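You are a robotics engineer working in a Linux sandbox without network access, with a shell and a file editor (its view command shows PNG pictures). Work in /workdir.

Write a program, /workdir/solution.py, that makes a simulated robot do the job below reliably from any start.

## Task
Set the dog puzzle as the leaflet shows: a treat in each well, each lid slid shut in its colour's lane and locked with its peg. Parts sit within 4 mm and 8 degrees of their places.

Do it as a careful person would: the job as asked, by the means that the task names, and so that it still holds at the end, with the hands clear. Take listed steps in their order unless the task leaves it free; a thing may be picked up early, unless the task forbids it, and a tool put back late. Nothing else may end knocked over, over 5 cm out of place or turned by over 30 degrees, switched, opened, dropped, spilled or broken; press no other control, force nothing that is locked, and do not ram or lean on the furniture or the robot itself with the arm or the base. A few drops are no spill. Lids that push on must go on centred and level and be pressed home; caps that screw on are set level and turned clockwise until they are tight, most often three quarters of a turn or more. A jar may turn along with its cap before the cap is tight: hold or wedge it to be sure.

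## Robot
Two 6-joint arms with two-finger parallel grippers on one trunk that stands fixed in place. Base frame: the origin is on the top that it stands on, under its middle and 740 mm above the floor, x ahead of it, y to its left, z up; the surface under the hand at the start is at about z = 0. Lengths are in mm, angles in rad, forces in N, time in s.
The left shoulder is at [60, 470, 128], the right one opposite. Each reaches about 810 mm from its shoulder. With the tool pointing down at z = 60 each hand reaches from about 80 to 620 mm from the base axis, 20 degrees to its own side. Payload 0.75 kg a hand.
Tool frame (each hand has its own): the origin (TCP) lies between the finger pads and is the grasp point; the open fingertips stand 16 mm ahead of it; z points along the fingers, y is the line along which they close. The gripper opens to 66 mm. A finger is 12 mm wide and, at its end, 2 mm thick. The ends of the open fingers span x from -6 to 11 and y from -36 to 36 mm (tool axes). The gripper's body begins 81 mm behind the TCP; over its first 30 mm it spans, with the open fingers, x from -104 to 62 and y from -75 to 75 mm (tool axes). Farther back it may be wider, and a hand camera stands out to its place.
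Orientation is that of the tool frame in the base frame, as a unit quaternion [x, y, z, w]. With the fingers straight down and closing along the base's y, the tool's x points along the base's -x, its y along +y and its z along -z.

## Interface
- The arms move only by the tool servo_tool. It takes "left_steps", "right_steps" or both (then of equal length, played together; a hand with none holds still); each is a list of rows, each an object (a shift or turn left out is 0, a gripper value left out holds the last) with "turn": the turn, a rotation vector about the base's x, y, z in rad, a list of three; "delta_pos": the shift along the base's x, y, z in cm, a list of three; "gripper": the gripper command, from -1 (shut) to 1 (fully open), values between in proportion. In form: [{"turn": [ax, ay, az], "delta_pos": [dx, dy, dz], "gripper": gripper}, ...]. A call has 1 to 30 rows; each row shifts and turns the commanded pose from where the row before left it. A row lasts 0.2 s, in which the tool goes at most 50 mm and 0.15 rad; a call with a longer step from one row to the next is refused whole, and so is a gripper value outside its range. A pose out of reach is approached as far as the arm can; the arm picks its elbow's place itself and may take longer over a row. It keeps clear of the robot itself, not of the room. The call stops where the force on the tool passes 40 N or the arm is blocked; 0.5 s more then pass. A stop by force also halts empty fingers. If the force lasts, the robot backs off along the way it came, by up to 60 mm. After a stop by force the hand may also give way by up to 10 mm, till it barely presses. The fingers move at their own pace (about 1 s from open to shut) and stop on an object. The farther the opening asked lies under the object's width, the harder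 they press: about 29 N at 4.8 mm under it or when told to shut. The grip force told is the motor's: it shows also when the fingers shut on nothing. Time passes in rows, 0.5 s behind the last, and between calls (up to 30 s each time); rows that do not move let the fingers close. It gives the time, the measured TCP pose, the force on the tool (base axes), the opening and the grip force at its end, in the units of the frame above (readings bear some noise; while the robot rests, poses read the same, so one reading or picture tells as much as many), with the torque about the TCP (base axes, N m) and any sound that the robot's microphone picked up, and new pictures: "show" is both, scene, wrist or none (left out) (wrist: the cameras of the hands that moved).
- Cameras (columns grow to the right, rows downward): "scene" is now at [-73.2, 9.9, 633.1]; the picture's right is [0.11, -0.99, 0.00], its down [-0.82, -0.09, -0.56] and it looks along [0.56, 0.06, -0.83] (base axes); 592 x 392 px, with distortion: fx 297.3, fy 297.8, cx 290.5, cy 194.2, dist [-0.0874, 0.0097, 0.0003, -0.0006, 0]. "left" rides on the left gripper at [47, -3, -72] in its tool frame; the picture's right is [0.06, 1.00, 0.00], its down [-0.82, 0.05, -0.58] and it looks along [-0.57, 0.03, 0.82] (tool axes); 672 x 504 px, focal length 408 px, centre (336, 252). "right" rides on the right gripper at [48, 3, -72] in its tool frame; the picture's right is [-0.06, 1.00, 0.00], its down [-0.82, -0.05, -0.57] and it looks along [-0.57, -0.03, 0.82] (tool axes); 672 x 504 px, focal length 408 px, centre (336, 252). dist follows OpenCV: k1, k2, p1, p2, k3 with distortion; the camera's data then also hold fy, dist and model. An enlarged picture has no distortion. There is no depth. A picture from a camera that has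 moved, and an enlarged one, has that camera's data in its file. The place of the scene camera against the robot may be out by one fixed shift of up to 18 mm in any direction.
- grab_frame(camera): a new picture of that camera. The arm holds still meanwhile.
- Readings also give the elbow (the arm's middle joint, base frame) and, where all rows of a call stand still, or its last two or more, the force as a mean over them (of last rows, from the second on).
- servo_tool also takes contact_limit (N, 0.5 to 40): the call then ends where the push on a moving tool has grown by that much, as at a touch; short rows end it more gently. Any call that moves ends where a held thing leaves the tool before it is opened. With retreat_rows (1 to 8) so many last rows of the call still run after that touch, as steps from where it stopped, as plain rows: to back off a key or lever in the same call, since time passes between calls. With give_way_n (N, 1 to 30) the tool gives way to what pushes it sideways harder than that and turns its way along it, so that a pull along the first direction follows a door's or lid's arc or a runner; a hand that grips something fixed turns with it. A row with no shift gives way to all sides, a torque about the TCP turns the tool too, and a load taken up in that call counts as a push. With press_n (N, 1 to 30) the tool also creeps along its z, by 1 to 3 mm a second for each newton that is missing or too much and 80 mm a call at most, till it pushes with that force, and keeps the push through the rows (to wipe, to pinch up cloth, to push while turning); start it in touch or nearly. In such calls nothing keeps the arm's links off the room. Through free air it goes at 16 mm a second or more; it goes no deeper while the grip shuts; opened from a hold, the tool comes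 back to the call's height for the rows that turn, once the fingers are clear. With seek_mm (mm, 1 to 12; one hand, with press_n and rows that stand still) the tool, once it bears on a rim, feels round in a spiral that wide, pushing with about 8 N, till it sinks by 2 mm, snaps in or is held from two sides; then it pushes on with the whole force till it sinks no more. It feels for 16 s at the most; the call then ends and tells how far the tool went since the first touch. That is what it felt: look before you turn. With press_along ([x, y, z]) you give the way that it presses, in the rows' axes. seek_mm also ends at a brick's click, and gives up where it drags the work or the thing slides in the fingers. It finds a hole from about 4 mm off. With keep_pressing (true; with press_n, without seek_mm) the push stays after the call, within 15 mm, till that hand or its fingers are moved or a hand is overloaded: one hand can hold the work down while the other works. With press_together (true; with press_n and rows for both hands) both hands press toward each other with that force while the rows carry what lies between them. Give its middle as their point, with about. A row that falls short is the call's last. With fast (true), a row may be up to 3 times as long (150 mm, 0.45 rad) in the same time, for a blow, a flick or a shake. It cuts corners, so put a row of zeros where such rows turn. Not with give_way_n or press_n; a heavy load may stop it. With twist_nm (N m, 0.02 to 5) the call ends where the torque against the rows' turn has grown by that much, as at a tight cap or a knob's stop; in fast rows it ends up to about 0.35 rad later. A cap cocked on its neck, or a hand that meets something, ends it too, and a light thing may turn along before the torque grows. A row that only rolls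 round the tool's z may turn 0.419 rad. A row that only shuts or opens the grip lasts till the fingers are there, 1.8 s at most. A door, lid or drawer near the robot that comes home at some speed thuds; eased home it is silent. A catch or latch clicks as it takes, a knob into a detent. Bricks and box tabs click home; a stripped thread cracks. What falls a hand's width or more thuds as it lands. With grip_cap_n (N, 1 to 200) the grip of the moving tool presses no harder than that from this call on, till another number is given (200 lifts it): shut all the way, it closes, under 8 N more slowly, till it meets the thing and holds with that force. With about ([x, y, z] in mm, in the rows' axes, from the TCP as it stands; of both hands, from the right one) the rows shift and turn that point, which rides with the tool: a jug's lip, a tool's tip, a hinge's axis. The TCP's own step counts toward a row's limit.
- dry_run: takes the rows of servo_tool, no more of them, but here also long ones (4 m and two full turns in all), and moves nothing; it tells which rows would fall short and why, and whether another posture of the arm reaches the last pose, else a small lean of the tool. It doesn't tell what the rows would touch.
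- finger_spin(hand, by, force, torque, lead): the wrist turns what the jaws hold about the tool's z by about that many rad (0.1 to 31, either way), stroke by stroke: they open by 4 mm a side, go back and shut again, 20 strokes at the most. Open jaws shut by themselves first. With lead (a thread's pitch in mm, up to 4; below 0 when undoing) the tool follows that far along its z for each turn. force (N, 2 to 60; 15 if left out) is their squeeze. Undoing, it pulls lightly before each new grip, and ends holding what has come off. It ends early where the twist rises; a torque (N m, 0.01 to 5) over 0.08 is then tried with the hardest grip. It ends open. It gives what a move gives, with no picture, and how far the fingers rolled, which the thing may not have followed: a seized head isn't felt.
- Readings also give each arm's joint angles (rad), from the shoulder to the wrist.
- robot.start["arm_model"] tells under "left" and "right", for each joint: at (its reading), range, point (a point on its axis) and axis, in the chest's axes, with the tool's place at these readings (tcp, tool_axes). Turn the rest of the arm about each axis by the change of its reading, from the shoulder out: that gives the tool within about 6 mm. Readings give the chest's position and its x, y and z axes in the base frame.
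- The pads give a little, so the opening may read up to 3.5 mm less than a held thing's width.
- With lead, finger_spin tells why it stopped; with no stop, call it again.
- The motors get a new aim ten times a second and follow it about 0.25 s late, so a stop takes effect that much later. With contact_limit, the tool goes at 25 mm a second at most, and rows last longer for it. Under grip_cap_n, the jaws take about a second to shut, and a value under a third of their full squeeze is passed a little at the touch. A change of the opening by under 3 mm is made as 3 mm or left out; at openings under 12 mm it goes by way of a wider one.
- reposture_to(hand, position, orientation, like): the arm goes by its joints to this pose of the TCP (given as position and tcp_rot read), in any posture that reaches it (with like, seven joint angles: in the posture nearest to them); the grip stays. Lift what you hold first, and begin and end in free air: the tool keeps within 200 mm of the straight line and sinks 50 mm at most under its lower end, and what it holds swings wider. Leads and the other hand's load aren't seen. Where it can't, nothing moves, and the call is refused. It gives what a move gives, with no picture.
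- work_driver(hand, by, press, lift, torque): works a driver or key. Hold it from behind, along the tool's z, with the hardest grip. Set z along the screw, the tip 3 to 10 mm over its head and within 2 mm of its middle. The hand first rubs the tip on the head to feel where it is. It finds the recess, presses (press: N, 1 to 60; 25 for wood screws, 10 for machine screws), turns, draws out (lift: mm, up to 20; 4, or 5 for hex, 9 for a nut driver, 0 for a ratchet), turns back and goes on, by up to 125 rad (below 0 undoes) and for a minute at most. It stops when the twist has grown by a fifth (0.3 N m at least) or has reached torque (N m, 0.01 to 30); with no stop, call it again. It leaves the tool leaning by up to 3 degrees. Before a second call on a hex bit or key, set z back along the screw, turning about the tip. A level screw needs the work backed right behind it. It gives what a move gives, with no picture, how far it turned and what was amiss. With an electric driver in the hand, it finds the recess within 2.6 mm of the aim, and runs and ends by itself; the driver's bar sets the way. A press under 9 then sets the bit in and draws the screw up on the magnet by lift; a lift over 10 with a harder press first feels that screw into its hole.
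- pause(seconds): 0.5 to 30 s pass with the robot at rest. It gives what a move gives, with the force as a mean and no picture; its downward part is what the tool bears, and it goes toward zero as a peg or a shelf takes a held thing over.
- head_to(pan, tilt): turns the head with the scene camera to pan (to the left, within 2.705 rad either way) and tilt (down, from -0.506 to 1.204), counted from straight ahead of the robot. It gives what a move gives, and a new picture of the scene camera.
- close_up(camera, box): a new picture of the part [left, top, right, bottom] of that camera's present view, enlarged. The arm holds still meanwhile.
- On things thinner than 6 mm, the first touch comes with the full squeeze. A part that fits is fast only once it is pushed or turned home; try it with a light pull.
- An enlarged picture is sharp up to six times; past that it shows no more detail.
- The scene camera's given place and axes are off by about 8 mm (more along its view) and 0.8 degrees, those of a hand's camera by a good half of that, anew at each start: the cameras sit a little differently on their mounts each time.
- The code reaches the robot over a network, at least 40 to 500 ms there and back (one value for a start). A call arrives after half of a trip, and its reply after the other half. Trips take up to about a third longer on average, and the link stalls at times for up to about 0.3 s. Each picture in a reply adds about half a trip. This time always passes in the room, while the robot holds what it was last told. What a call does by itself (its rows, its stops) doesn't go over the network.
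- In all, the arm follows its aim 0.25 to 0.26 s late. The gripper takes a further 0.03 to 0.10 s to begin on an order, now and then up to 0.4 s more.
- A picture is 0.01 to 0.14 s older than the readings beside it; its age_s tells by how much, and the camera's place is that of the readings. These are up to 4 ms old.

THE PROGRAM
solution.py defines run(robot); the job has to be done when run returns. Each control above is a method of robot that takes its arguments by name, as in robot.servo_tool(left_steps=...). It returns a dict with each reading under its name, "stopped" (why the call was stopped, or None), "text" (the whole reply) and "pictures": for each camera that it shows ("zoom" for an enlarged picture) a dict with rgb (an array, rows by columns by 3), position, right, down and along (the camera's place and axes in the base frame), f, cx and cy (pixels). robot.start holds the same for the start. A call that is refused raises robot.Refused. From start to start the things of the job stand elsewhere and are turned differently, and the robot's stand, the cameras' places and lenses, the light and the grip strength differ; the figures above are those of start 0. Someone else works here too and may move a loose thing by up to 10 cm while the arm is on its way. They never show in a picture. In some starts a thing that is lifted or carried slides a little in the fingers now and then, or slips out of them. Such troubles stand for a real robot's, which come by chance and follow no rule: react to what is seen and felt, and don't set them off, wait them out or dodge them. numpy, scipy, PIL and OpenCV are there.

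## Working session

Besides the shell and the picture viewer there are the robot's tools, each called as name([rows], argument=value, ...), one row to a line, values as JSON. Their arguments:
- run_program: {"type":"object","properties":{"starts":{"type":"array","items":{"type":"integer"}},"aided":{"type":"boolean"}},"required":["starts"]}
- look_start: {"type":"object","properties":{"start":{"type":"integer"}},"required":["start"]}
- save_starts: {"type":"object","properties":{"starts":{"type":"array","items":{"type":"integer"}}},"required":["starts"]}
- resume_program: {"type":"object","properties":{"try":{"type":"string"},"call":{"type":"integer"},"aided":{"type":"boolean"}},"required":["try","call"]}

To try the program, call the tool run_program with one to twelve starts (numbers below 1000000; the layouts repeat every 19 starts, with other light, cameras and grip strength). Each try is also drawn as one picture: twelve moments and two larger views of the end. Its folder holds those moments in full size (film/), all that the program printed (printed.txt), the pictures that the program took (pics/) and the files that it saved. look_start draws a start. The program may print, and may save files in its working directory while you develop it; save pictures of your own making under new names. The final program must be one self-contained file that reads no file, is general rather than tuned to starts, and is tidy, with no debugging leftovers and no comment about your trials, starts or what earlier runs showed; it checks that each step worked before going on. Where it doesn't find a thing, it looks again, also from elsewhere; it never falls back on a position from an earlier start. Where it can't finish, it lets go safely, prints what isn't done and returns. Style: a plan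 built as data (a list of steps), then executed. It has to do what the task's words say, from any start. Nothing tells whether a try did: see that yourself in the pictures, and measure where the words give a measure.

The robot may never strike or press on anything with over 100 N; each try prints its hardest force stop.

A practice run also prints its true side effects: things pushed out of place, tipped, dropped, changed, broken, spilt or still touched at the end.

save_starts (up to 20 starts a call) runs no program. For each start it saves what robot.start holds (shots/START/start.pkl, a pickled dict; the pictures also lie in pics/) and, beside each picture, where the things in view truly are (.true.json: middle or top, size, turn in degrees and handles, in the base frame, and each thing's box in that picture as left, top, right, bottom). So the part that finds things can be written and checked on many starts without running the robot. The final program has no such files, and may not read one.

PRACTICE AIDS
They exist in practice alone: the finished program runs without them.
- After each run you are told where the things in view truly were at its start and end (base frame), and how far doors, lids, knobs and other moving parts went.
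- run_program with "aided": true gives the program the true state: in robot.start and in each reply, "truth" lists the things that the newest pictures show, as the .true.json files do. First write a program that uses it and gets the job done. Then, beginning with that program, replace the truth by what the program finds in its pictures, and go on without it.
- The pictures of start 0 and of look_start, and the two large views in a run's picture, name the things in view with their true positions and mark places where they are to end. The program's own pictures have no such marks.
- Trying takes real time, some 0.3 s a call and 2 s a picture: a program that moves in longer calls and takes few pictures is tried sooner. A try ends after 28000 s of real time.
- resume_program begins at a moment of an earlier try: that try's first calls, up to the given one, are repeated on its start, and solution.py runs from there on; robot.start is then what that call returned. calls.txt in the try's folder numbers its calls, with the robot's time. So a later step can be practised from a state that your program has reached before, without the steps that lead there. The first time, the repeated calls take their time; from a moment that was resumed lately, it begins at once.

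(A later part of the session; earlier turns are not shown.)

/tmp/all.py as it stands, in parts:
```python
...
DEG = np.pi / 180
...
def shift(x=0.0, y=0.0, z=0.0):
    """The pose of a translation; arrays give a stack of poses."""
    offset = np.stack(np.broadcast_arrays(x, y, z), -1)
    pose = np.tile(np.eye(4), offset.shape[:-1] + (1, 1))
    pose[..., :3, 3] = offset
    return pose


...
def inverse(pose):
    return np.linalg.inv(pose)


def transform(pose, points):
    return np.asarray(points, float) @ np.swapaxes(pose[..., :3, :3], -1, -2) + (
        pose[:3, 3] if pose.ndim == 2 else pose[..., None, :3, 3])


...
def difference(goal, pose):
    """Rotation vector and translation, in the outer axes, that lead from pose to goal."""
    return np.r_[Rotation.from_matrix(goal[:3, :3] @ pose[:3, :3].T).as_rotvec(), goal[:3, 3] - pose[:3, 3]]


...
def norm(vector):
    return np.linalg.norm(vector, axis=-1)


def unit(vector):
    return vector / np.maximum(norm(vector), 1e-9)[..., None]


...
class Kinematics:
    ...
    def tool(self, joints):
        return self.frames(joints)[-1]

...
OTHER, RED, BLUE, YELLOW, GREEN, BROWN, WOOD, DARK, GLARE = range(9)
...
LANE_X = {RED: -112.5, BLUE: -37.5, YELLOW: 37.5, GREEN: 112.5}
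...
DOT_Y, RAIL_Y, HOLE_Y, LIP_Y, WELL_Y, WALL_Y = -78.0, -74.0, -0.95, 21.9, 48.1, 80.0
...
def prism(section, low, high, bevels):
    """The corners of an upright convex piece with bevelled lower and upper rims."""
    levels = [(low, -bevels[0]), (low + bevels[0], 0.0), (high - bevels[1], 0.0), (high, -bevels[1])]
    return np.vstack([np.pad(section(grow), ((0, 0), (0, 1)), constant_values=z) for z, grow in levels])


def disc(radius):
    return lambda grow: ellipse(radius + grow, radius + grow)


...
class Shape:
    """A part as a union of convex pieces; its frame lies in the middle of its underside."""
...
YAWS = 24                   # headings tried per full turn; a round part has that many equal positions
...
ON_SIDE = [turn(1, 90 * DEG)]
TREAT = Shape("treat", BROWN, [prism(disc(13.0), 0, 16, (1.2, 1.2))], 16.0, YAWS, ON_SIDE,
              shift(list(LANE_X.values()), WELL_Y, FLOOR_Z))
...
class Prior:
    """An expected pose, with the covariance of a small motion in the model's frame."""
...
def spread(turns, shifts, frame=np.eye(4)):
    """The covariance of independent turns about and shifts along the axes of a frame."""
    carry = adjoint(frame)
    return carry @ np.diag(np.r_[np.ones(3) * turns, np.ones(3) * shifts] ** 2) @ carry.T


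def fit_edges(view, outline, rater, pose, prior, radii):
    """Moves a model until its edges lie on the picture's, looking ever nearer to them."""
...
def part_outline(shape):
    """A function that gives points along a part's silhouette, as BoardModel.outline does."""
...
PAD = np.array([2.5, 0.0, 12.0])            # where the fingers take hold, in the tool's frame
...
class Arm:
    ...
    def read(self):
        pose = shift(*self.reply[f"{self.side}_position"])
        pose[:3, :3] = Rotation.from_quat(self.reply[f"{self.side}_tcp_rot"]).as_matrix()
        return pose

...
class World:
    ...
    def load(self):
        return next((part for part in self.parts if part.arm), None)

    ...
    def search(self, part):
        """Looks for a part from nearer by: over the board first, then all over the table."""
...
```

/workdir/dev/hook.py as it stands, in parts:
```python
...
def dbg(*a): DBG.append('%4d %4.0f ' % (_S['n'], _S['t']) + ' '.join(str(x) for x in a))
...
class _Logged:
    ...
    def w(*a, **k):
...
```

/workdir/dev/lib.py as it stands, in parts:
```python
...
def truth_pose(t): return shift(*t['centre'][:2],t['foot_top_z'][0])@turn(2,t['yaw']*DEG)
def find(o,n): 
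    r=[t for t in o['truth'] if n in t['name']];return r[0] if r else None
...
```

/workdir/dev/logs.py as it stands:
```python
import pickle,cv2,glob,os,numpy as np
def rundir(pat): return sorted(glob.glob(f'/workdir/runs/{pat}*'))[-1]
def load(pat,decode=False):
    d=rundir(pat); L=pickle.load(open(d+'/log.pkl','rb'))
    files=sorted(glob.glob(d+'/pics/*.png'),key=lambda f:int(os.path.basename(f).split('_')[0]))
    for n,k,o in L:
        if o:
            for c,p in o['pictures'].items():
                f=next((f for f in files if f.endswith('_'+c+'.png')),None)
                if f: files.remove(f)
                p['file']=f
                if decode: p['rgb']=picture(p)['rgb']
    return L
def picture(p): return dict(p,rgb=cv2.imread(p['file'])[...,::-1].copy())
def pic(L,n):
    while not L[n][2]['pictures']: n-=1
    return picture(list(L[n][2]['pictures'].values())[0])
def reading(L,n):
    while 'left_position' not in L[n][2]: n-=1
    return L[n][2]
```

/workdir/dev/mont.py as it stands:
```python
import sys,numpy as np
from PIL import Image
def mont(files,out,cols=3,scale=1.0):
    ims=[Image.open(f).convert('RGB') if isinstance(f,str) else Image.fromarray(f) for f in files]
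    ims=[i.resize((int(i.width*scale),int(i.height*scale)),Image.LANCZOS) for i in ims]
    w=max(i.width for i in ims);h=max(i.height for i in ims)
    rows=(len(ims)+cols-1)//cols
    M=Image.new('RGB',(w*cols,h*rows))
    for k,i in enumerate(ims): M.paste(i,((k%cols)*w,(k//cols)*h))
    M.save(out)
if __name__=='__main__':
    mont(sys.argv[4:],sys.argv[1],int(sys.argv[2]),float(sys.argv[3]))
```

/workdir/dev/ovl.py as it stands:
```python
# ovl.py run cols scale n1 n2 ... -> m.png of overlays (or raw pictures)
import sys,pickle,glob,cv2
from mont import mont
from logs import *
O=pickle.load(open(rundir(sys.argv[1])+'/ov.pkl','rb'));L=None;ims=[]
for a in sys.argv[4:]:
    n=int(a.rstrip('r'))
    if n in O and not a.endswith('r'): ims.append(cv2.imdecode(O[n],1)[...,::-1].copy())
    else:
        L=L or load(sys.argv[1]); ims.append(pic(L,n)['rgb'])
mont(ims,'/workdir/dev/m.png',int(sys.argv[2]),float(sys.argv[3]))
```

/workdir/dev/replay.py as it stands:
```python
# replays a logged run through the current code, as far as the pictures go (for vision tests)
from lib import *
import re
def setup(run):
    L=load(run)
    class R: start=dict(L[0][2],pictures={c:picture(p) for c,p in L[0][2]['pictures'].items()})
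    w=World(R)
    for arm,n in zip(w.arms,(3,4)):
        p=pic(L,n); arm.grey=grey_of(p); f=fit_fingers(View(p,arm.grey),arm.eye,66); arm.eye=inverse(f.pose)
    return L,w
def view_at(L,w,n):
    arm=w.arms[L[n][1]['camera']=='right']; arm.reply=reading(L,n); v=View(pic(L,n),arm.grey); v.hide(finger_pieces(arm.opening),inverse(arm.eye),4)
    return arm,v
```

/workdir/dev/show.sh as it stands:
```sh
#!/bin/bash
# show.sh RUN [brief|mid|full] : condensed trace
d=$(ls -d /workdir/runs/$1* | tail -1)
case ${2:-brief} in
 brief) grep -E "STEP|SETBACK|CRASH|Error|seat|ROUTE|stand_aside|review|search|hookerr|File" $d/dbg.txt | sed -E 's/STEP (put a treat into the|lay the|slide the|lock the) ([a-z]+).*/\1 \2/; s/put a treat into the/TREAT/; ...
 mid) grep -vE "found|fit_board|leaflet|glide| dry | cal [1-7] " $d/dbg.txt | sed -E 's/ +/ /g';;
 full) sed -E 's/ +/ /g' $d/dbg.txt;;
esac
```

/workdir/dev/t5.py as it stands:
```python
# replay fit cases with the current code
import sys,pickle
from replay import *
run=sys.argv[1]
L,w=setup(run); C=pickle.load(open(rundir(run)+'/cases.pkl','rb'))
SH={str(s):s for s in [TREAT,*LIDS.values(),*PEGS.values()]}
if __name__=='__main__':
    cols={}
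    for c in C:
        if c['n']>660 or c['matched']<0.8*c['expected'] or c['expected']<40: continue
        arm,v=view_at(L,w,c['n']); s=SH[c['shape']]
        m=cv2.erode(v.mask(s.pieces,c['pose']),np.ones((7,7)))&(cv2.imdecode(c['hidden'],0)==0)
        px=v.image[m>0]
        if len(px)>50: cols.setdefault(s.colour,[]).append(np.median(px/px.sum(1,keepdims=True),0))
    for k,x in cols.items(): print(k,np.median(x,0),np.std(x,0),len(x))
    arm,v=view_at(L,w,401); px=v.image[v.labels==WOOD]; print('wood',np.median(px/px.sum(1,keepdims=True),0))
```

View /workdir/runs/013_start5/film/00_0s.png

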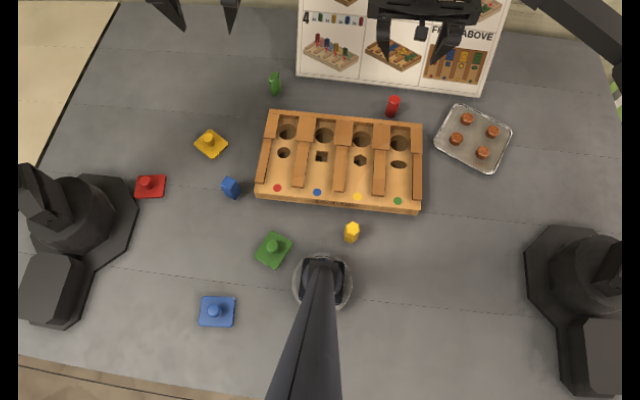

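```bash
cd /workdir; for r in 013_start2 013_start4; do echo == $r; dev/show.sh $r brief | awk '/PEG red/{f=1} f' | cut -c1-130 | head -42; done
```

```text
== 013_start2
 394 698 PEG red
 427 756 part 61/67 seat (-113.0 -1.3 10.1) h0.2 t0.2 true(-113.5 -1.4 10.0)
 427 756 PEG blue
 473 829 part 77/77 seat (-37.8 -1.2 10.3) h-0.3 t0.1 true(-37.8 -1.8 10.0)
 473 829 PEG yellow
 517 899 part 71/74 seat (37.6 -1.5 9.9) h-0.0 t0.4 true(37.6 -1.3 10.0)
 517 899 PEG green
 556 964 part 90/94 seat (112.5 -0.9 9.4) h-0.1 t0.2 true(111.8 -0.1 10.0)
 556 964 review
 558 967 part 62/66 seat (-111.8 49.6 28.3) h-0.1 t0.8 true(-111.7 49.8 30.0)
 560 970 part 76/77 seat (-112.8 -1.1 10.8) h0.2 t0.5 true(-113.5 -1.4 10.0)
 562 973 part 65/66 seat (-37.8 49.6 28.3) h-0.1 t1.0 true(-38.2 49.8 30.0)
 564 976 part 84/84 seat (-37.9 -1.6 10.5) h-0.2 t0.2 true(-37.8 -1.8 10.0)
 566 979 part 31/50 53/53 99/155 seat (40.6 47.9 26.2) h0.1 t4.7 true(38.2 50.6 30.0)
 568 982 part 68/75 seat (37.3 -1.6 10.0) h-0.0 t0.2 true(37.6 -1.3 10.0)
 570 985 part 68/68 seat (114.3 47.2 29.0) h0.2 t1.0 true(112.7 50.9 30.0)
 572 987 part 69/85 seat (112.9 -0.5 9.4) h-1.9 t0.4 true(111.8 -0.1 10.0)
 572 987 LAY yellow
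 574 990 part 32/52 55/55 77/135 seat (40.6 48.5 26.4) h-0.1 t4.3 true(38.2 50.6 30.0)
 576 1000 part 63/66 seat (37.8 49.7 28.9) h-0.1 t0.1 true(38.2 50.6 30.0)
 579 1014 part 63/65 seat (38.3 49.5 29.4) h0.0 t0.4 true(38.2 50.6 30.0)
 583 1021 part 42/43 seat (37.5 49.5 29.6) h0.0 t0.2 true(38.2 50.6 30.0)
 590 1031 stand_aside
 601 1055 LAY yellow
 605 1065 SETBACK set_part the yellow lid is not where it was
 612 1083 LAY yellow
 614 1089 part 50/66 seat (37.2 43.7 30.2) h0.9 t0.2 true(36.5 44.3 30.0)
 614 1089 search yellow lid (307.3 154.2 30.0) h-0.8 t0.2 err(0.3 0.2 0.0)-0.8
 616 1092 part 52/60 seat (37.3 43.7 30.2) h1.0 t0.2 true(36.5 44.3 30.0)
 616 1092 SLIDE yellow
 618 1096 part 64/66 seat (37.1 43.7 30.7) h1.2 t0.5 true(36.5 44.3 30.0)
 630 1113 part 57/65 seat (37.3 50.1 30.7) h-0.0 t0.0 true(37.3 50.3 30.0)
 630 1113 review
 632 1116 part 61/71 seat (-112.5 47.6 30.5) h0.6 t0.2 true(-112.7 47.1 30.0)
 634 1119 part 76/77 seat (-113.0 -1.6 11.3) h0.0 t0.2 true(-113.0 -0.9 10.0)
 636 1122 part 63/66 seat (-38.1 49.4 28.5) h-0.1 t0.2 true(-38.8 49.7 30.0)
 638 1124 part 91/91 seat (-37.8 -1.6 10.5) h-0.1 t0.4 true(-38.0 -1.3 10.0)
 640 1127 part 18/33 25/31 62/117 seat (38.2 50.8 30.4) h-1.8 t0.5 true(37.3 50.3 30.0)
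 642 1130 part 74/75 seat (37.6 -1.5 10.0) h-0.2 t0.3 true(37.0 -0.7 10.0)
 644 1133 part 62/66 seat (112.7 49.4 28.3) h-0.1 t0.1 true(112.3 50.9 30.0)
 646 1136 part 79/82 seat (112.2 -0.9 10.2) h0.1 t0.1 true(112.1 -0.1 10.0)
== 013_start4
 479 942 PEG red
 511 996 part 78/104 seat (-112.5 -1.9 27.4) h-0.2 t0.8 true(-112.5 -1.2 10.0)
 511 996 SETBACK insert the red peg does not sit right
 515 1007 PEG red
 517 1013 part 68/70 seat (-112.5 -1.3 13.0) h0.1 t0.5 true(-112.5 -1.2 10.0)
 517 1013 PEG blue
 551 1070 part 74/74 seat (-37.7 -1.5 9.9) h0.1 t0.1 true(-37.8 -1.8 10.0)
 551 1070 PEG yellow
 586 1134 part 64/82 seat (37.6 -1.1 30.3) h0.3 t0.1 true(37.6 -1.3 10.0)
 586 1134 SETBACK insert the yellow peg does not sit right
 590 1144 PEG yellow
 592 1150 part 60/76 seat (37.5 -1.3 10.1) h-0.2 t0.0 true(37.6 -1.3 10.0)
 592 1150 PEG green
 625 1213 part 79/83 seat (112.4 -1.6 9.7) h0.3 t0.2 true(111.1 -1.3 10.0)
 625 1213 review
 627 1217 part 62/67 seat (-112.6 49.6 28.5) h0.0 t0.6 true(-111.7 49.8 30.0)
 629 1220 part 74/74 seat (-112.6 -1.6 12.3) h0.1 t0.2 true(-112.5 -1.2 10.0)
 631 1223 part 66/66 seat (-37.8 49.8 28.7) h-0.0 t1.2 true(-38.2 49.8 30.0)
 633 1226 part 88/96 seat (-38.0 -1.8 15.3) h0.1 t1.2 true(-37.8 -1.8 10.0)
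 635 1229 part 65/68 seat (38.5 49.7 29.2) h0.0 t1.3 true(38.5 49.6 30.0)
 637 1232 part 94/94 seat (37.7 -1.1 10.2) h0.2 t0.5 true(37.6 -1.3 10.0)
 639 1235 part 67/69 seat (113.5 48.9 28.8) h0.1 t1.7 true(113.2 49.0 30.0)
 642 1248 part 71/113 41/46 35/114 seat (111.5 -2.0 10.3) h1.0 t0.7 true(111.1 -1.3 10.0)
 642 1248 PEG blue
 645 1259 part 78/78 seat (-37.9 -1.6 10.4) h-0.1 t0.2 true(-37.8 -1.8 10.0)
 645 1259 review
 647 1262 part 51/63 seat (-112.5 50.1 30.6) h-0.1 t0.2 true(-111.7 49.8 30.0)
 649 1265 part 74/78 seat (-112.4 -1.3 10.6) h0.1 t0.3 true(-112.5 -1.2 10.0)
 651 1268 part 44/45 seat (-37.8 49.8 30.0) h0.1 t0.2 true(-38.2 49.8 30.0)
 653 1271 part 79/81 seat (-37.8 -1.6 10.2) h-0.2 t0.2 true(-37.8 -1.8 10.0)
 655 1274 part 34/55 21/23 54/55 seat (41.1 49.3 30.5) h-179.9 t9.0 true(38.5 49.6 30.0)
 657 1278 part 89/90 seat (37.6 -1.3 10.4) h-0.8 t0.3 true(37.6 -1.3 10.0)
 659 1280 part 65/66 seat (113.6 47.5 29.8) h-0.1 t0.7 true(113.2 49.0 30.0)
 661 1283 part 77/87 seat (112.5 -1.0 9.6) h-2.9 t0.5 true(111.1 -1.3 10.0)
 661 1283 LAY yellow
 663 1286 part 32/52 51/52 76/137 seat (40.8 49.2 30.7) h180.0 t9.3 true(38.5 49.6 30.0)
 665 1293 part 21/37 35/36 37/91 seat (37.8 48.9 30.9) h-179.9 t6.9 true(38.5 49.6 30.0)
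 668 1300 part 63/73 seat (39.3 49.0 29.0) h0.1 t1.4 true(38.5 49.6 30.0)
 676 1313 stand_aside
 677 1325 SETBACK stand_aside the left arm stopped: stopped in row 11 (left hand): the arm was blocked; the commanded pose is now 
 680 1330 SETBACK find_board the left arm stopped: stopped in row 5 (left hand): the force on the tool passed its limit at 40 N (t
 683 1335 SETBACK find_board the left arm stopped: stopped in row 5 (left hand): the force on the tool passed its limit at 40 N (t
```

```bash
cd /workdir/dev; python ovl.py 013_start4 3 0.8 655 663 511 586 633 642
```

```text
(no output)
```

View /workdir/dev/m.png

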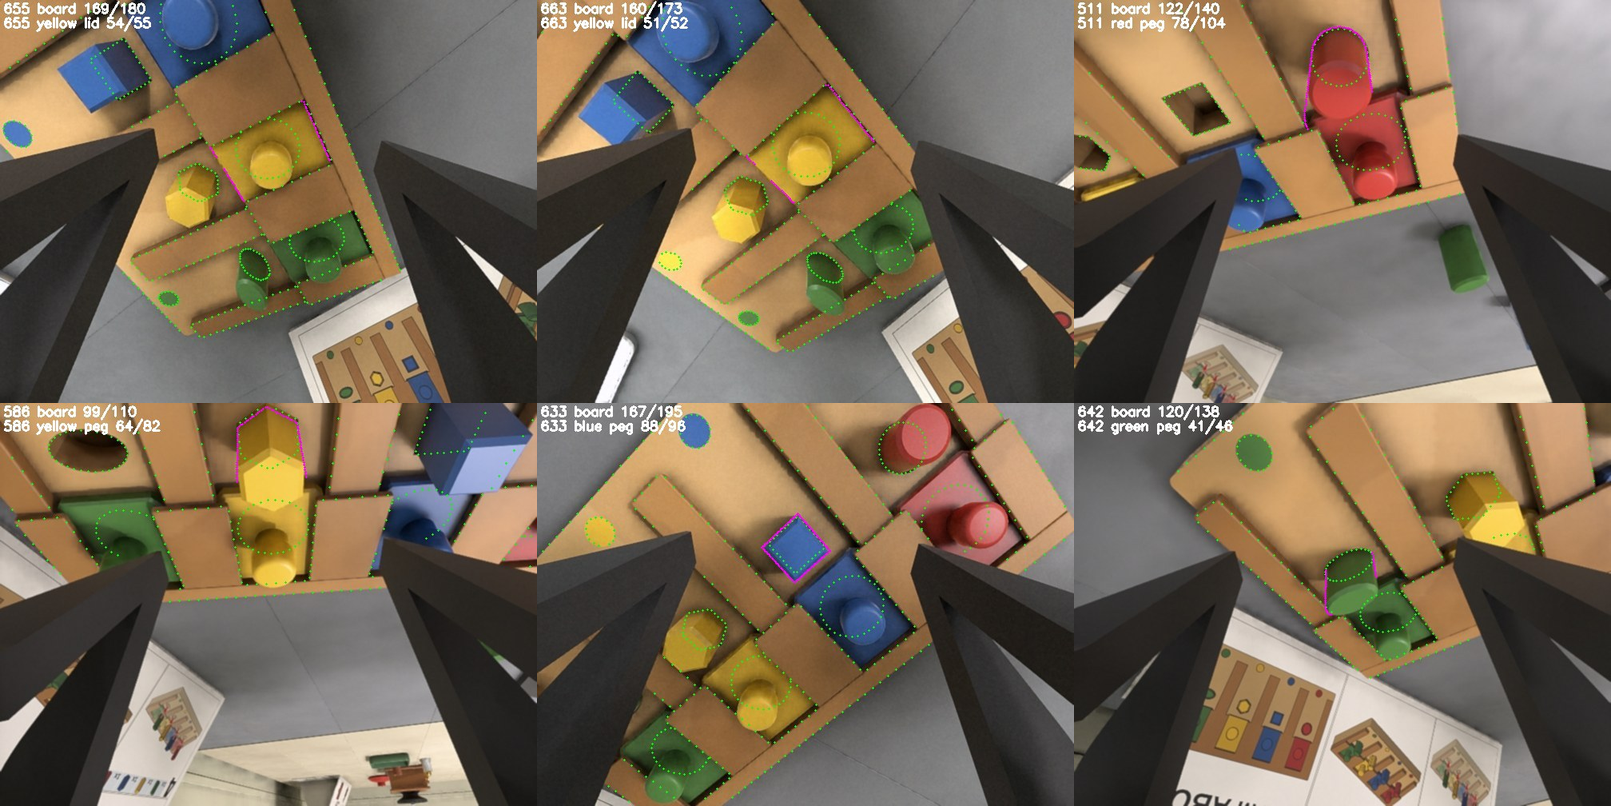

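```bash
cd /workdir; for r in 011_start12 012_start0 012_start13 013_start1 013_start2 013_start4 013_start5; do echo == $r; dev/show.sh $r full | awk '/STEP put a treat/{t=1} /STEP lay/{t=0} t&&/ load /{l=$0} t&&/glide/{g=$0} t&&/part.*seat/{ sub(/.*pad/,"pad",l); n=split(g,a,"\\) \\("); sub(/.*seat/,"",$0); print substr(l,1,42), "| (" substr(a[n],1,22), "|", $0}' | sed -E 's/ h[-0-9.]+ t/ t/'; done
```

```text
== 011_start12
pad (0.1 -0.6 11.5) lean 1.3 side 0.9 (129 | (1.0 -0.4 0.0) z24 F(-1 |  (-113.4 49.9 10.1) t0.2 true(-113.1 51.0 10.0)
pad (-0.9 0.9 12.2) lean 3.8 side 0.7 (127 | (-1.1 0.3 1.1) z24 F(1  |  (-39.1 47.1 10.1) t0.1 true(-39.2 47.7 10.0)
pad (-0.1 0.4 10.9) lean 3.1 side 0.8 (124 | (0.9 -1.3 -0.3) z23 F(1 |  (37.8 48.8 10.1) t0.1 true(38.9 49.3 10.0)
pad (-0.5 -0.1 11.8) lean -17.1 side 0.7 ( | (-0.2 1.2 -1.4) z23 F(- |  (110.1 48.6 10.0) t0.0 true(110.9 48.1 10.0)
== 012_start0
pad (-1.5 0.3 10.5) lean 9.6 side -1.0 (43 | ( 417 462 glide (-0.1 1 |  (-111.8 48.6 10.1) t0.2 true(-112.1 48.3 10.0)
pad (-1.0 0.4 11.9) lean 10.7 side 0.3 (42 | ( 444 501 glide (0.8 0. |  (-37.6 47.5 12.1) t3.3 true(-37.8 47.2 10.0)
pad (-0.2 0.3 11.0) lean 2.7 side -0.2 (41 | (-0.6 0.2 0.3 2.2) z24  |  (35.8 48.6 12.2) t0.5 true(36.0 49.0 10.0)
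pad (-0.1 -0.2 11.0) lean 1.0 side -1.1 (4 | ( 565 693 glide (-0.5 0 |  (113.6 47.8 11.6) t7.7 true(112.2 49.2 10.0)
pad (-0.1 -0.2 11.0) lean 1.0 side -1.1 (4 | ( 565 693 glide (-0.5 0 |  (112.8 48.6 10.0) t0.1 true(112.2 49.2 10.0)
== 012_start13
pad (0.0 -0.3 10.8) lean 7.5 side 1.0 (206 | ( 53 113 glide (-0.2 0. |  (-115.7 47.9 12.5) t2.7 true(-114.7 46.4 10.0)
pad (0.1 0.1 12.1) lean 6.7 side 1.5 (282. | ( 82 155 glide (0.4 0.7 |  (-37.1 47.2 10.2) t0.2 true(-36.9 46.6 10.0)
pad (0.7 0.3 13.7) lean 6.9 side 0.9 (355. | ( 119 210 glide (0.2 0. |  (38.2 47.7 10.2) t0.2 true(37.9 47.2 10.0)
pad (-0.6 -0.2 10.6) lean 11.2 side 1.0 (4 | ( 153 263 glide (-0.5 - |  (113.8 48.1 10.2) t0.3 true(113.7 47.6 10.0)
== 013_start1
pad (-0.5 -0.6 10.6) lean -0.2 side -0.3 ( | ( 81 168 glide (-0.2 -0 |  (-110.2 47.3 6.7) t12.3 true(-115.2 46.0 10.0)
pad (-0.5 -0.7 11.0) lean 2.3 side -0.7 (3 | ( 137 269 glide (0.7 -0 |  (-40.7 46.4 10.2) t3.7 true(-40.2 45.7 10.0)
pad (0.2 -0.3 10.9) lean -0.1 side -0.4 (3 | ( 194 377 glide (0.1 -0 |  (35.0 47.4 10.4) t1.2 true(34.8 47.4 10.0)
pad (-1.0 -0.8 11.8) lean 10.6 side 0.2 (3 | ( 223 424 glide (0.9 0. |  (112.1 47.4 10.0) t0.1 true(111.9 48.1 10.0)
== 013_start2
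pad (-0.6 0.5 11.2) lean -0.1 side 1.0 (15 | ( 53 134 glide (1.0 0.1 |  (-115.7 49.6 9.5) t3.2 true(-115.6 48.8 10.0)
pad (-0.2 -0.1 9.5) lean 0.1 side -0.7 (22 | ( 81 182 glide (0.1 0.3 |  (-36.5 49.7 9.8) t0.3 true(-37.0 49.1 10.0)
pad (-1.6 -0.2 12.7) lean -9.9 side -0.6 ( | ( 169 346 glide (0.6 0. |  (33.8 47.6 10.1) t0.9 true(33.9 47.4 10.0)
pad (-1.4 -0.1 11.9) lean -9.9 side -0.7 ( | ( 196 393 glide (-0.6 0 |  (110.7 47.5 10.0) t0.1 true(110.3 48.2 10.0)
== 013_start4
pad (-0.2 -0.2 11.7) lean 0.2 side -0.6 (2 | ( 93 238 glide (0.1 -0. |  (-111.4 48.6 9.9) t0.1 true(-111.7 49.8 10.0)
pad (0.8 -0.7 10.1) lean 0.3 side 0.0 (333 | ( 151 356 glide (0.7 -0 |  (-38.5 49.9 15.4) t12.0 true(-40.1 49.3 10.0)
pad (0.8 -0.7 10.1) lean 0.3 side 0.0 (333 | ( 151 356 glide (0.7 -0 |  (-40.3 48.7 10.0) t0.0 true(-40.1 49.3 10.0)
pad (0.0 -0.2 11.4) lean -0.3 side -0.4 (4 | ( 215 490 glide (-0.8 0 |  (40.3 48.3 10.0) t0.0 true(39.9 48.0 10.0)
pad (0.9 0.9 8.9) lean -17.8 side -0.4 (47 | ( 268 601 glide (-0.2 0 |  (109.2 47.1 10.0) t0.0 true(108.6 46.7 10.0)
== 013_start5
pad (0.5 -1.9 11.5) lean -10.3 side -0.4 ( | ( 84 191 glide (-0.3 -0 |  (-115.4 47.6 10.0) t0.1 true(-115.0 48.0 10.0)
pad (-0.7 -0.3 10.7) lean -9.0 side 1.0 (2 | ( 140 276 glide (-0.9 0 |  (-34.1 45.3 10.0) t0.0 true(-33.0 46.0 10.0)
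pad (-0.7 -0.3 10.7) lean -9.0 side 1.0 (2 | ( 140 276 glide (-0.9 0 |  (-33.3 46.4 10.0) t0.1 true(-33.0 46.0 10.0)
pad (0.1 0.9 10.2) lean -0.2 side 0.5 (294 | ( 189 377 glide (-0.1 - |  (38.5 48.1 10.0) t0.0 true(39.0 48.0 10.0)
pad (0.0 -1.2 13.9) lean 0.1 side 0.7 (292 | ( 219 425 glide (-0.4 - |  (113.9 48.5 9.9) t0.1 true(115.0 48.0 10.0)
```

```bash
cd /workdir/dev; cat lib.py | head -30; cat > t9.py <<'E'
# treat landing analysis: true treat-in-tool(read) at last look -> predicted at release vs final
from lib import *
import re
def rd(o,s):
    p=shift(*o[s+'_position']);p[:3,:3]=Rotation.from_quat(o[s+'_tcp_rot']).as_matrix();return p
for run in sys.argv[1:]:
    L=load(run); D=open(rundir(run)+'/dbg.txt').read().split('\n'); t=False
    for l in D:
        if 'STEP put a treat' in l: t=True; ins=False
        if 'STEP lay' in l: break
        if not t: continue
        if 'insert' in l: ins=True
        if ins and ' load ' in l: nl=int(l.split()[0]); ll=l
        if ins and ' board ' in l and 'scene' not in l: bl=l
        if ins and 'grip' in l:
            ng=int(l.split()[0]); s=L[nl][1]['camera']; ins=False
            nf=next(n for n in range(ng,len(L)) if L[n][0]=='grab_frame')
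            def treat(n,near):
                T=[np.array(x['centre'],float) for x in L[n][2]['truth'] if 'dog treat' in x['name']]
                return min(T,key=lambda c:norm(c-near))
            A=rd(reading(L,nl),s);B=rd(reading(L,ng-1),s);C=rd(reading(L,ng),s)
            c0=treat(nl,A[:3,3]); c1=transform(B@inverse(A),c0); c2=treat(nf,c1)
            bt=truth_pose(find(L[nf][2],'board')); w=transform(bt,[[x,WELL_Y,0] for x in LANE_X.values()]); w=w[norm(w-c2).argmin()]
            ax=np.c_[unit(B[:2,0]),unit(B[:2,1])]
            print(run[-7:],s[0],'at release',np.round((c1-w)[:2]@ax,1),'z%.0f'%(c1[2]-8),'final',np.round((c2-w)[:2]@ax,1),'drift',np.round((c2-c1)[:2]@ax,1),'hand',np.round((C-B)[:2,3]@ax,1),'rot',np.round(difference(B,A)[:3]/DEG,1),re.search(r' t[0-9.]+ ',ll)[0],'w',reading(L,ng-1)[s+'_gripper_width'],reading(L,ng)[s+'_gripper_width'])
E
python t9.py 012_start0 012_start13 013_start1 013_start2 013_start4 013_start5
```

```text
import sys,glob,types,numpy as np
sys.path.insert(0,'/workdir/dev')
from logs import load,pic,picture,rundir,reading
from mont import mont
exec(compile(''.join(open(f).read() for f in sorted(glob.glob('/workdir/src/*.py'))),'/tmp/all.py','exec'))
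open('/tmp/all.py','w').write(''.join(open(f).read() for f in sorted(glob.glob('/workdir/src/*.py'))))
np.set_printoptions(precision=2,suppress=True,linewidth=200)
def truth_pose(t): return shift(*t['centre'][:2],t['foot_top_z'][0])@turn(2,t['yaw']*DEG)
def find(o,n): 
    r=[t for t in o['truth'] if n in t['name']];return r[0] if r else None
def draw(view,outline,pose,im=None,col=(0,255,0)):
    im=np.clip(view.image,0,255).astype(np.uint8).copy() if im is None else im
    P=outline(view,pose)[0];px=view.project(transform(pose,P))
    for u,k in zip(px,view.shows(px)):
        if np.abs(u).max()<3000: cv2.circle(im,tuple(np.rint(u).astype(int).tolist()),1,col if k else (255,0,255),-1)
    return im
PAL=np.array([[150,150,150],[255,0,0],[0,0,255],[255,255,0],[0,200,0],[140,60,0],[230,190,130],[0,0,0],[255,255,255]],np.uint8)
NAMES={'red sl':LIDS[RED],'blue sl':LIDS[BLUE],'yellow sl':LIDS[YELLOW],'green sl':LIDS[GREEN],'round':PEGS[RED],'square':PEGS[BLUE],'six':PEGS[YELLOW],'oval':PEGS[GREEN],'dog treat':TREAT}
_start0 l at release [1.2 0.3] z20 final [ 0.4 -0.2] drift [-0.7 -0.4] hand [-2.6 -0.1] rot [-0.6  0.4 -0. ]  t0.9  w 24.3 30.6
_start0 r at release [ 1.1 -0.4] z25 final [ 0.4 -0.9] drift [-0.7 -0.5] hand [-1.3 -0.2] rot [-2.2 -0.2  2.2]  t2.2  w 24.3 31.2
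_start0 r at release [0.4 0.8] z24 final [1.4 1. ] drift [1.  0.1] hand [ 0.1 -0.8] rot [ 0.2  0.4 -1.5]  t0.9  w 24.3 30.9
_start0 r at release [0.7 0.4] z23 final [0.2 1.2] drift [-0.5  0.8] hand [-0.1 -0.5] rot [ 2.2 -1.1  0.4]  t2.3  w 24.3 31.2
start13 r at release [-0.3 -1.9] z23 final [ 2.1 -1.8] drift [2.4 0.1] hand [ 0.4 -0.4] rot [0.1 0.8 0.8]  t1.5  w 24.5 31.5
start13 r at release [-0.6  1.6] z23 final [0.7 1.5] drift [ 1.3 -0.1] hand [-0.1  0.7] rot [-0.3 -0.  -1.2]  t0.9  w 24.5 31.5
start13 r at release [-0.4  0.4] z22 final [0.5 0.9] drift [0.9 0.5] hand [0.5 0.4] rot [-0.4 -0.3 -0.7]  t0.5  w 24.5 31.5
start13 r at release [ 0.5 -0.7] z24 final [1.3 0.4] drift [0.8 1.1] hand [-0.9  0.8] rot [ 0.3 -0.9 -0.2]  t0.8  w 24.5 31.5
_start1 l at release [ 1.6 -1.8] z26 final [ 2.5 -2.3] drift [ 0.9 -0.5] hand [-1.7  0.1] rot [-0.3  0.   0.2]  t1.1  w 25.0 31.6
_start1 l at release [ 1.7 -1.3] z25 final [ 2.5 -2.6] drift [ 0.8 -1.4] hand [-1.  -0.7] rot [1.5 0.  0.1]  t2.2  w 24.2 31.3
_start1 l at release [ 2.5 -0.9] z25 final [ 2.6 -1. ] drift [ 0.1 -0. ] hand [ 0.1 -0.1] rot [-0.1 -0.2 -0.3]  t1.0  w 24.8 31.7
_start1 r at release [ 0.5 -0.5] z24 final [ 0.6 -0. ] drift [0.1 0.5] hand [0.2 0.2] rot [-0.3  0.2 -0.6]  t0.1  w 24.5 31.6
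_start2 r at release [ 2.5 -0.7] z24 final [3.1 0.5] drift [0.6 1.2] hand [-1.1  0.2] rot [-0.5  0.3  0.2]  t1.2  w 24.4 31.3
_start2 r at release [1.5 1.4] z25 final [ 0.5 -1. ] drift [-1.1 -2.5] hand [-0.7 -0.9] rot [ 0.4 -0.6 -0.5]  t1.3  w 24.8 31.5
_start2 r at release [3.3 0.1] z25 final [3.7 0.1] drift [ 0.4 -0. ] hand [-1.7  0.1] rot [-0.1  0.  -0.5]  t0.7  w 24.6 30.8
_start2 l at release [2.1 0.6] z26 final [2.2 0.2] drift [ 0.1 -0.4] hand [-0.9  0.4] rot [-0.1  0.   1. ]  t0.9  w 24.4 31.3
_start4 l at release [ 1.6 -1.2] z25 final [ 0.8 -1.7] drift [-0.8 -0.4] hand [-0.5  0.1] rot [-0.1  0.2 -0.2]  t0.8  w 24.3 31.3
_start4 l at release [2.3 1. ] z27 final [2.6 1.2] drift [0.3 0.3] hand [-0.5 -0.3] rot [0.5 0.6 0.1]  t1.3  w 24.7 31.6
_start4 l at release [ 2.2 -0.2] z27 final [2.4 0.2] drift [0.3 0.4] hand [-0.7 -0.3] rot [-0.4 -0.5 -0. ]  t1.1  w 24.3 31.3
_start4 l at release [ 2.8 -1.5] z26 final [ 3.9 -1.3] drift [1.1 0.1] hand [-0.1 -0.2] rot [-0.1  0.1 -0.2]  t1.0  w 24.5 30.6
_start5 l at release [3.2 0.7] z26 final [ 2.5 -0.1] drift [-0.7 -0.9] hand [-0.6 -0.5] rot [-0.2  0.1 -0.2]  t0.4  w 24.4 30.4
_start5 r at release [ 2.8 -0.6] z26 final [4.5 2.1] drift [1.7 2.7] hand [-0.6  1. ] rot [ 0.2 -0.2 -0. ]  t1.0  w 24.4 31.0
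_start5 r at release [ 0.9 -0.1] z24 final [1.5 0.1] drift [0.6 0.2] hand [-0.6  0.3] rot [-0.3 -0.7 -0.7]  t1.0  w 24.4 31.0
_start5 r at release [2.1 0.2] z26 final [2.5 0.1] drift [ 0.4 -0.1] hand [0.  0.4] rot [-0.4 -0.2  0.1]  t1.2  w 24.4 31.3
```

```bash
cd /workdir/dev; cat > t10.py <<'E'
# relative error (load vs board) in the last look before release, in camera-ray terms
from lib import *
import re
def rd(o,s):
    p=shift(*o[s+'_position']);p[:3,:3]=Rotation.from_quat(o[s+'_tcp_rot']).as_matrix();return p
R={}
for run in sys.argv[1:]:
    L=load(run); D=open(rundir(run)+'/dbg.txt').read().split('\n'); ins=False
    for i,l in enumerate(D):
        if 'STEP' in l: kind='treat' if 'treat' in l else 'peg' if 'peg' in l else 'lid'
        if ' load ' in l and ' board ' in D[i+1] and 'err' in l and 'err' in D[i+1]:
            n=int(l.split()[0]); s=L[n][1]['camera']; A=rd(reading(L,n),s)
            g=lambda x:np.array(re.search(r'err\((.*?)\)',x)[1].split(),float)
            e=g(l)-g(D[i+1]); 
            ax=np.c_[unit(A[:3,0]*[1,1,0]),unit(A[:3,1]*[1,1,0]),Z]
            R.setdefault((kind,run),[]).append(e@ax)
for k in sorted(R): print(k,np.median(R[k],0),np.std(R[k],0),len(R[k]))
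E
python t10.py 012_start0 012_start13 013_start1 013_start2 013_start4 013_start5; python ovl.py 013_start5 3 0.8 $(grep " load " ../runs/013_start5/dbg.txt | awk '{print $1}' | sed -n '4p;9p;12p') $(grep " load " ../runs/013_start4/dbg.txt | awk '{print $1}' | sed -n '4p;9p;14p')
```

```text
('lid', '012_start0') [-0.14  0.16  1.1 ] [0.44 0.43 0.39] 8
('lid', '012_start13') [ 0.05 -0.09  0.65] [0.64 0.23 0.48] 8
('lid', '013_start1') [0.03 0.26 0.95] [0.56 0.44 0.31] 8
('lid', '013_start2') [-0.1  -0.12  0.7 ] [0.33 0.44 0.63] 8
('lid', '013_start4') [-0.01 -0.09  1.1 ] [0.29 0.65 0.41] 8
('lid', '013_start5') [-1.23 -3.63 11.8 ] [ 1.4   4.19 11.1 ] 2
('peg', '012_start0') [0.14 0.02 1.15] [0.99 0.97 0.63] 12
('peg', '012_start13') [0.34 0.52 0.9 ] [0.69 0.55 0.63] 10
('peg', '013_start1') [ 0.17 -0.07  0.6 ] [0.42 0.54 0.66] 9
('peg', '013_start2') [-0.22  0.03  0.1 ] [0.41 0.45 0.45] 9
('peg', '013_start4') [-0.2  -0.    0.05] [0.56 0.54 0.66] 8
('treat', '012_start0') [-0.28 -0.34  0.1 ] [0.31 0.56 0.62] 8
('treat', '012_start13') [-0.22 -0.27  1.15] [0.47 0.24 0.71] 8
('treat', '013_start1') [-1.39  0.5  -1.95] [0.35 0.51 0.51] 8
('treat', '013_start2') [-1.83 -0.16 -2.8 ] [0.73 0.3  0.65] 8
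('treat', '013_start4') [-1.85  0.14 -2.3 ] [0.74 0.43 0.69] 8
('treat', '013_start5') [-2.05  0.22 -2.45] [0.39 0.42 0.53] 8
```

View /workdir/dev/m.png

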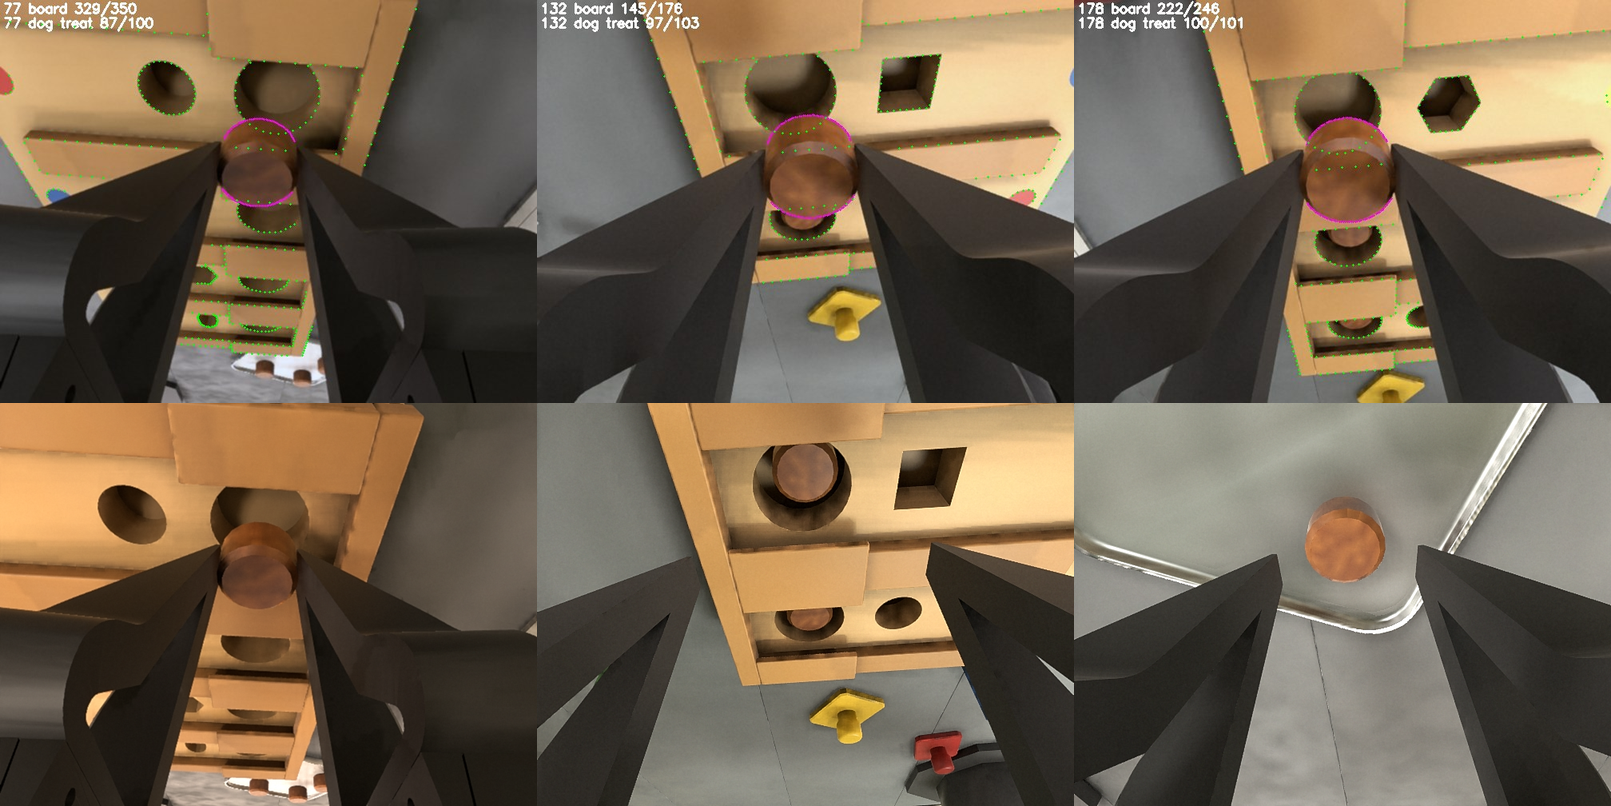

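```bash
cd /workdir/dev; grep -n "^TREAT\|^LIDS\|^PEGS" -A1 ../runs/012_start0/solution.py | cut -c1-170; cat t8.py; cat t6.py
```

```text
253:TREAT = Shape("treat", BROWN, [prism(disc(12.9), 0, 16, (2.0, 2.0))], 16.0, YAWS, ON_SIDE,
254-              shift(list(LANE_X.values()), WELL_Y, FLOOR_Z))
255:LIDS = {colour: Shape("lid", colour, [prism(plate_section, 0, PLATE_HEIGHT, (0.8, 0.9)),
256-                                      prism(disc(KNOB_RADIUS), PLATE_HEIGHT, 31, (0.0, 2.0))], 31.0, 2,
--
260:PEGS = {colour: Shape("peg", colour, [prism(lambda grow, c=colour: peg_section(c, grow), 0, 52, (1.8, 2.2))],
261-                      52.0, symmetry, [turn(0, 90 * DEG)] if colour == GREEN else ON_SIDE,
# refine part dimensions from seated views
import sys,pickle
from replay import *
SH={str(s):s for s in [TREAT,*PEGS.values()]}
D={}
for run in ('011','012_start0','012_start13'):
    L,w=setup(run); C=pickle.load(open(rundir(run)+'/cases.pkl','rb')); seen=set()
    for c in C:
        if c['board'] is None or c['shape'] not in SH or c['n'] in seen or c['matched']<0.58*c['expected'] or c['expected']<45 or (run=='011' and c['n']>660): continue
        seat=inverse(c['board'])@c['pose']
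        if abs(seat[2,3]-11)>3 or tilt(seat)>.1: continue
        seen.add(c['n']); arm,v=view_at(L,w,c['n']); v.hidden=cv2.imdecode(c['hidden'],0); v.board=c['board']
        D.setdefault(c['shape'],[]).append((v,seat))
def test(name,pieces):
    s=SH[name]; s2=Shape(s.kind,s.colour,pieces,s.height,s.symmetry,s.tumbles,s.seats); R=[]
    for v,seat in D[name]:
        p=v.board@shift(*seat[:2,3],10)@turn(2,0)
        cov=spread([0.005,0.005,0.03],[1.5,1.5,0.2] )
        f=fit_edges(v,part_outline(s2),part_rater,p,Prior(p,cov),(4,3,2,2))
        g=fit_edges(v,part_outline(s2),part_rater,f.pose,Prior(p,spread([0.01,0.01,0.03],[1.5,1.5,5])),(3,2,2))
        R.append((f.share,(inverse(v.board)@g.pose)[2,3]))
    R=np.array(R); return '%.3f z%.1f±%.1f'%(R[:,0].mean(),R[:,1].mean(),R[:,1].std())
for n in (16,32):
  for a in (15.4,15.55,15.7,15.85):
    print(n,a,[test('green peg',[prism(lambda g:ellipse(a+g,b+g,n),0,52,(1.8,1.8))]) for b in (8.4,8.5,8.6,8.7,8.8)])
from t5 import *
lo,hi=(int(x) for x in sys.argv[2:4])
for c in C:
    if not lo<=c['n']<=hi: continue
    arm,v=view_at(L,w,c['n']); s=SH[c['shape']]; v.hidden=cv2.imdecode(c['hidden'],0); v.board=c['board']
    f=fit_part(v,s,c['poses'],c['cov'])
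    if c['matched']>0.8*c['expected'] and f.share>0.8 and painted(v,s,f.pose)>0.7: continue
    hold=inverse(arm.eye@f.pose); pad=transform(hold,PAD)
    print(c['n'],c['shape'],len(c['poses']),'%d/%d -> %d/%d'%(c['matched'],c['expected'],f.matched,f.expected),'paint %.2f'%painted(v,s,f.pose),'d',to_vector(inverse(c['pose'])@f.pose)*[57,57,57,1,1,1],'pad' if norm(pad[:2])<15 and pad[2]<60 else '',pad if norm(pad[:2])<15 and pad[2]<60 else '')
```

```bash
cd /workdir/dev; cat > t11.py <<'E'
import sys,pickle,re
from replay import *
K=[]
for run in ('012_start0','012_start13','013_start1','013_start2','013_start4','013_start5'):
    L,w=setup(run); C=pickle.load(open(rundir(run)+'/cases.pkl','rb')); D=open(rundir(run)+'/dbg.txt').read().split('\n')
    for i,l in enumerate(D):
        if 'STEP lay' in l: break
        if ' load ' in l and ' board ' in D[i+1]:
            n=int(l.split()[0]); cs=[c for c in C if c['n']==n]; arm,v=view_at(L,w,n)
            g=lambda x:np.array(re.search(r'err\((.*?)\)',x)[1].split(),float)
            pad=np.array(re.search(r'pad \((.*?)\)',l)[1].split(),float)
            c=min(cs,key=lambda c:norm(transform(inverse(arm.eye@c['pose']),PAD)-pad))
            R=arm.read[:3,:3]@arm.eye[:3,:3]
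            K.append((v,c['pose'],R,g(l)-g(D[i+1]),np.c_[unit(arm.read[:3,0]*[1,1,0]),unit(arm.read[:3,1]*[1,1,0]),Z]))
for r in (12.8,12.9,13.0):
  for b in ((1.2,1.2),(1.6,1.6),(2,2),(2.4,2.4),(1,2.4),(2.4,1)):
    s=Shape('treat',BROWN,[prism(disc(r),0,16,b)],16.0,YAWS,ON_SIDE,TREAT.seats);E=[];S=[]
    for v,p,R,e,ax in K:
        f=fit_edges(v,part_outline(s),part_rater,p,Prior(p,spread([.02,.02,.1],[4,4,4],shift(z=12))),(4,3,2,2))
        E.append((e+R@(f.pose-p)[:3,3])@ax);S.append(f.share)
    print(r,b,np.median(E,0),np.std(E,0),'%.3f'%np.mean(S))
E
python t11.py
```

```text
12.8 (1.2, 1.2) [-0.92 -0.08 -1.13] [0.61 0.51 0.92] 0.884
12.8 (1.6, 1.6) [-0.52 -0.06 -0.17] [0.49 0.5  0.85] 0.886
12.8 (2, 2) [-0.13 -0.06  0.71] [0.42 0.49 0.85] 0.873
12.8 (2.4, 2.4) [ 0.39 -0.08  1.56] [0.5  0.48 0.97] 0.825
12.8 (1, 2.4) [-0.45 -0.06  0.71] [0.48 0.5  0.91] 0.881
12.8 (2.4, 1) [-0.39 -0.05 -0.61] [0.46 0.48 0.82] 0.885
12.9 (1.2, 1.2) [-1.2  -0.08 -1.68] [0.65 0.52 0.89] 0.885
12.9 (1.6, 1.6) [-0.79 -0.07 -0.7 ] [0.51 0.5  0.81] 0.886
12.9 (2, 2) [-0.38 -0.07  0.21] [0.43 0.49 0.79] 0.876
12.9 (2.4, 2.4) [ 0.07 -0.09  1.09] [0.44 0.48 0.79] 0.832
12.9 (1, 2.4) [-0.74 -0.07  0.16] [0.5  0.51 0.87] 0.881
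12.9 (2.4, 1) [-0.66 -0.06 -1.12] [0.48 0.49 0.79] 0.883
13.0 (1.2, 1.2) [-1.5  -0.08 -2.17] [0.68 0.53 0.86] 0.883
13.0 (1.6, 1.6) [-1.11 -0.08 -1.21] [0.54 0.51 0.79] 0.884
13.0 (2, 2) [-0.67 -0.07 -0.34] [0.44 0.5  0.77] 0.871
13.0 (2.4, 2.4) [-0.18 -0.1   0.59] [0.43 0.49 0.76] 0.831
13.0 (1, 2.4) [-1.05 -0.07 -0.36] [0.53 0.51 0.83] 0.884
13.0 (2.4, 1) [-0.99 -0.08 -1.65] [0.5  0.5  0.77] 0.882
```

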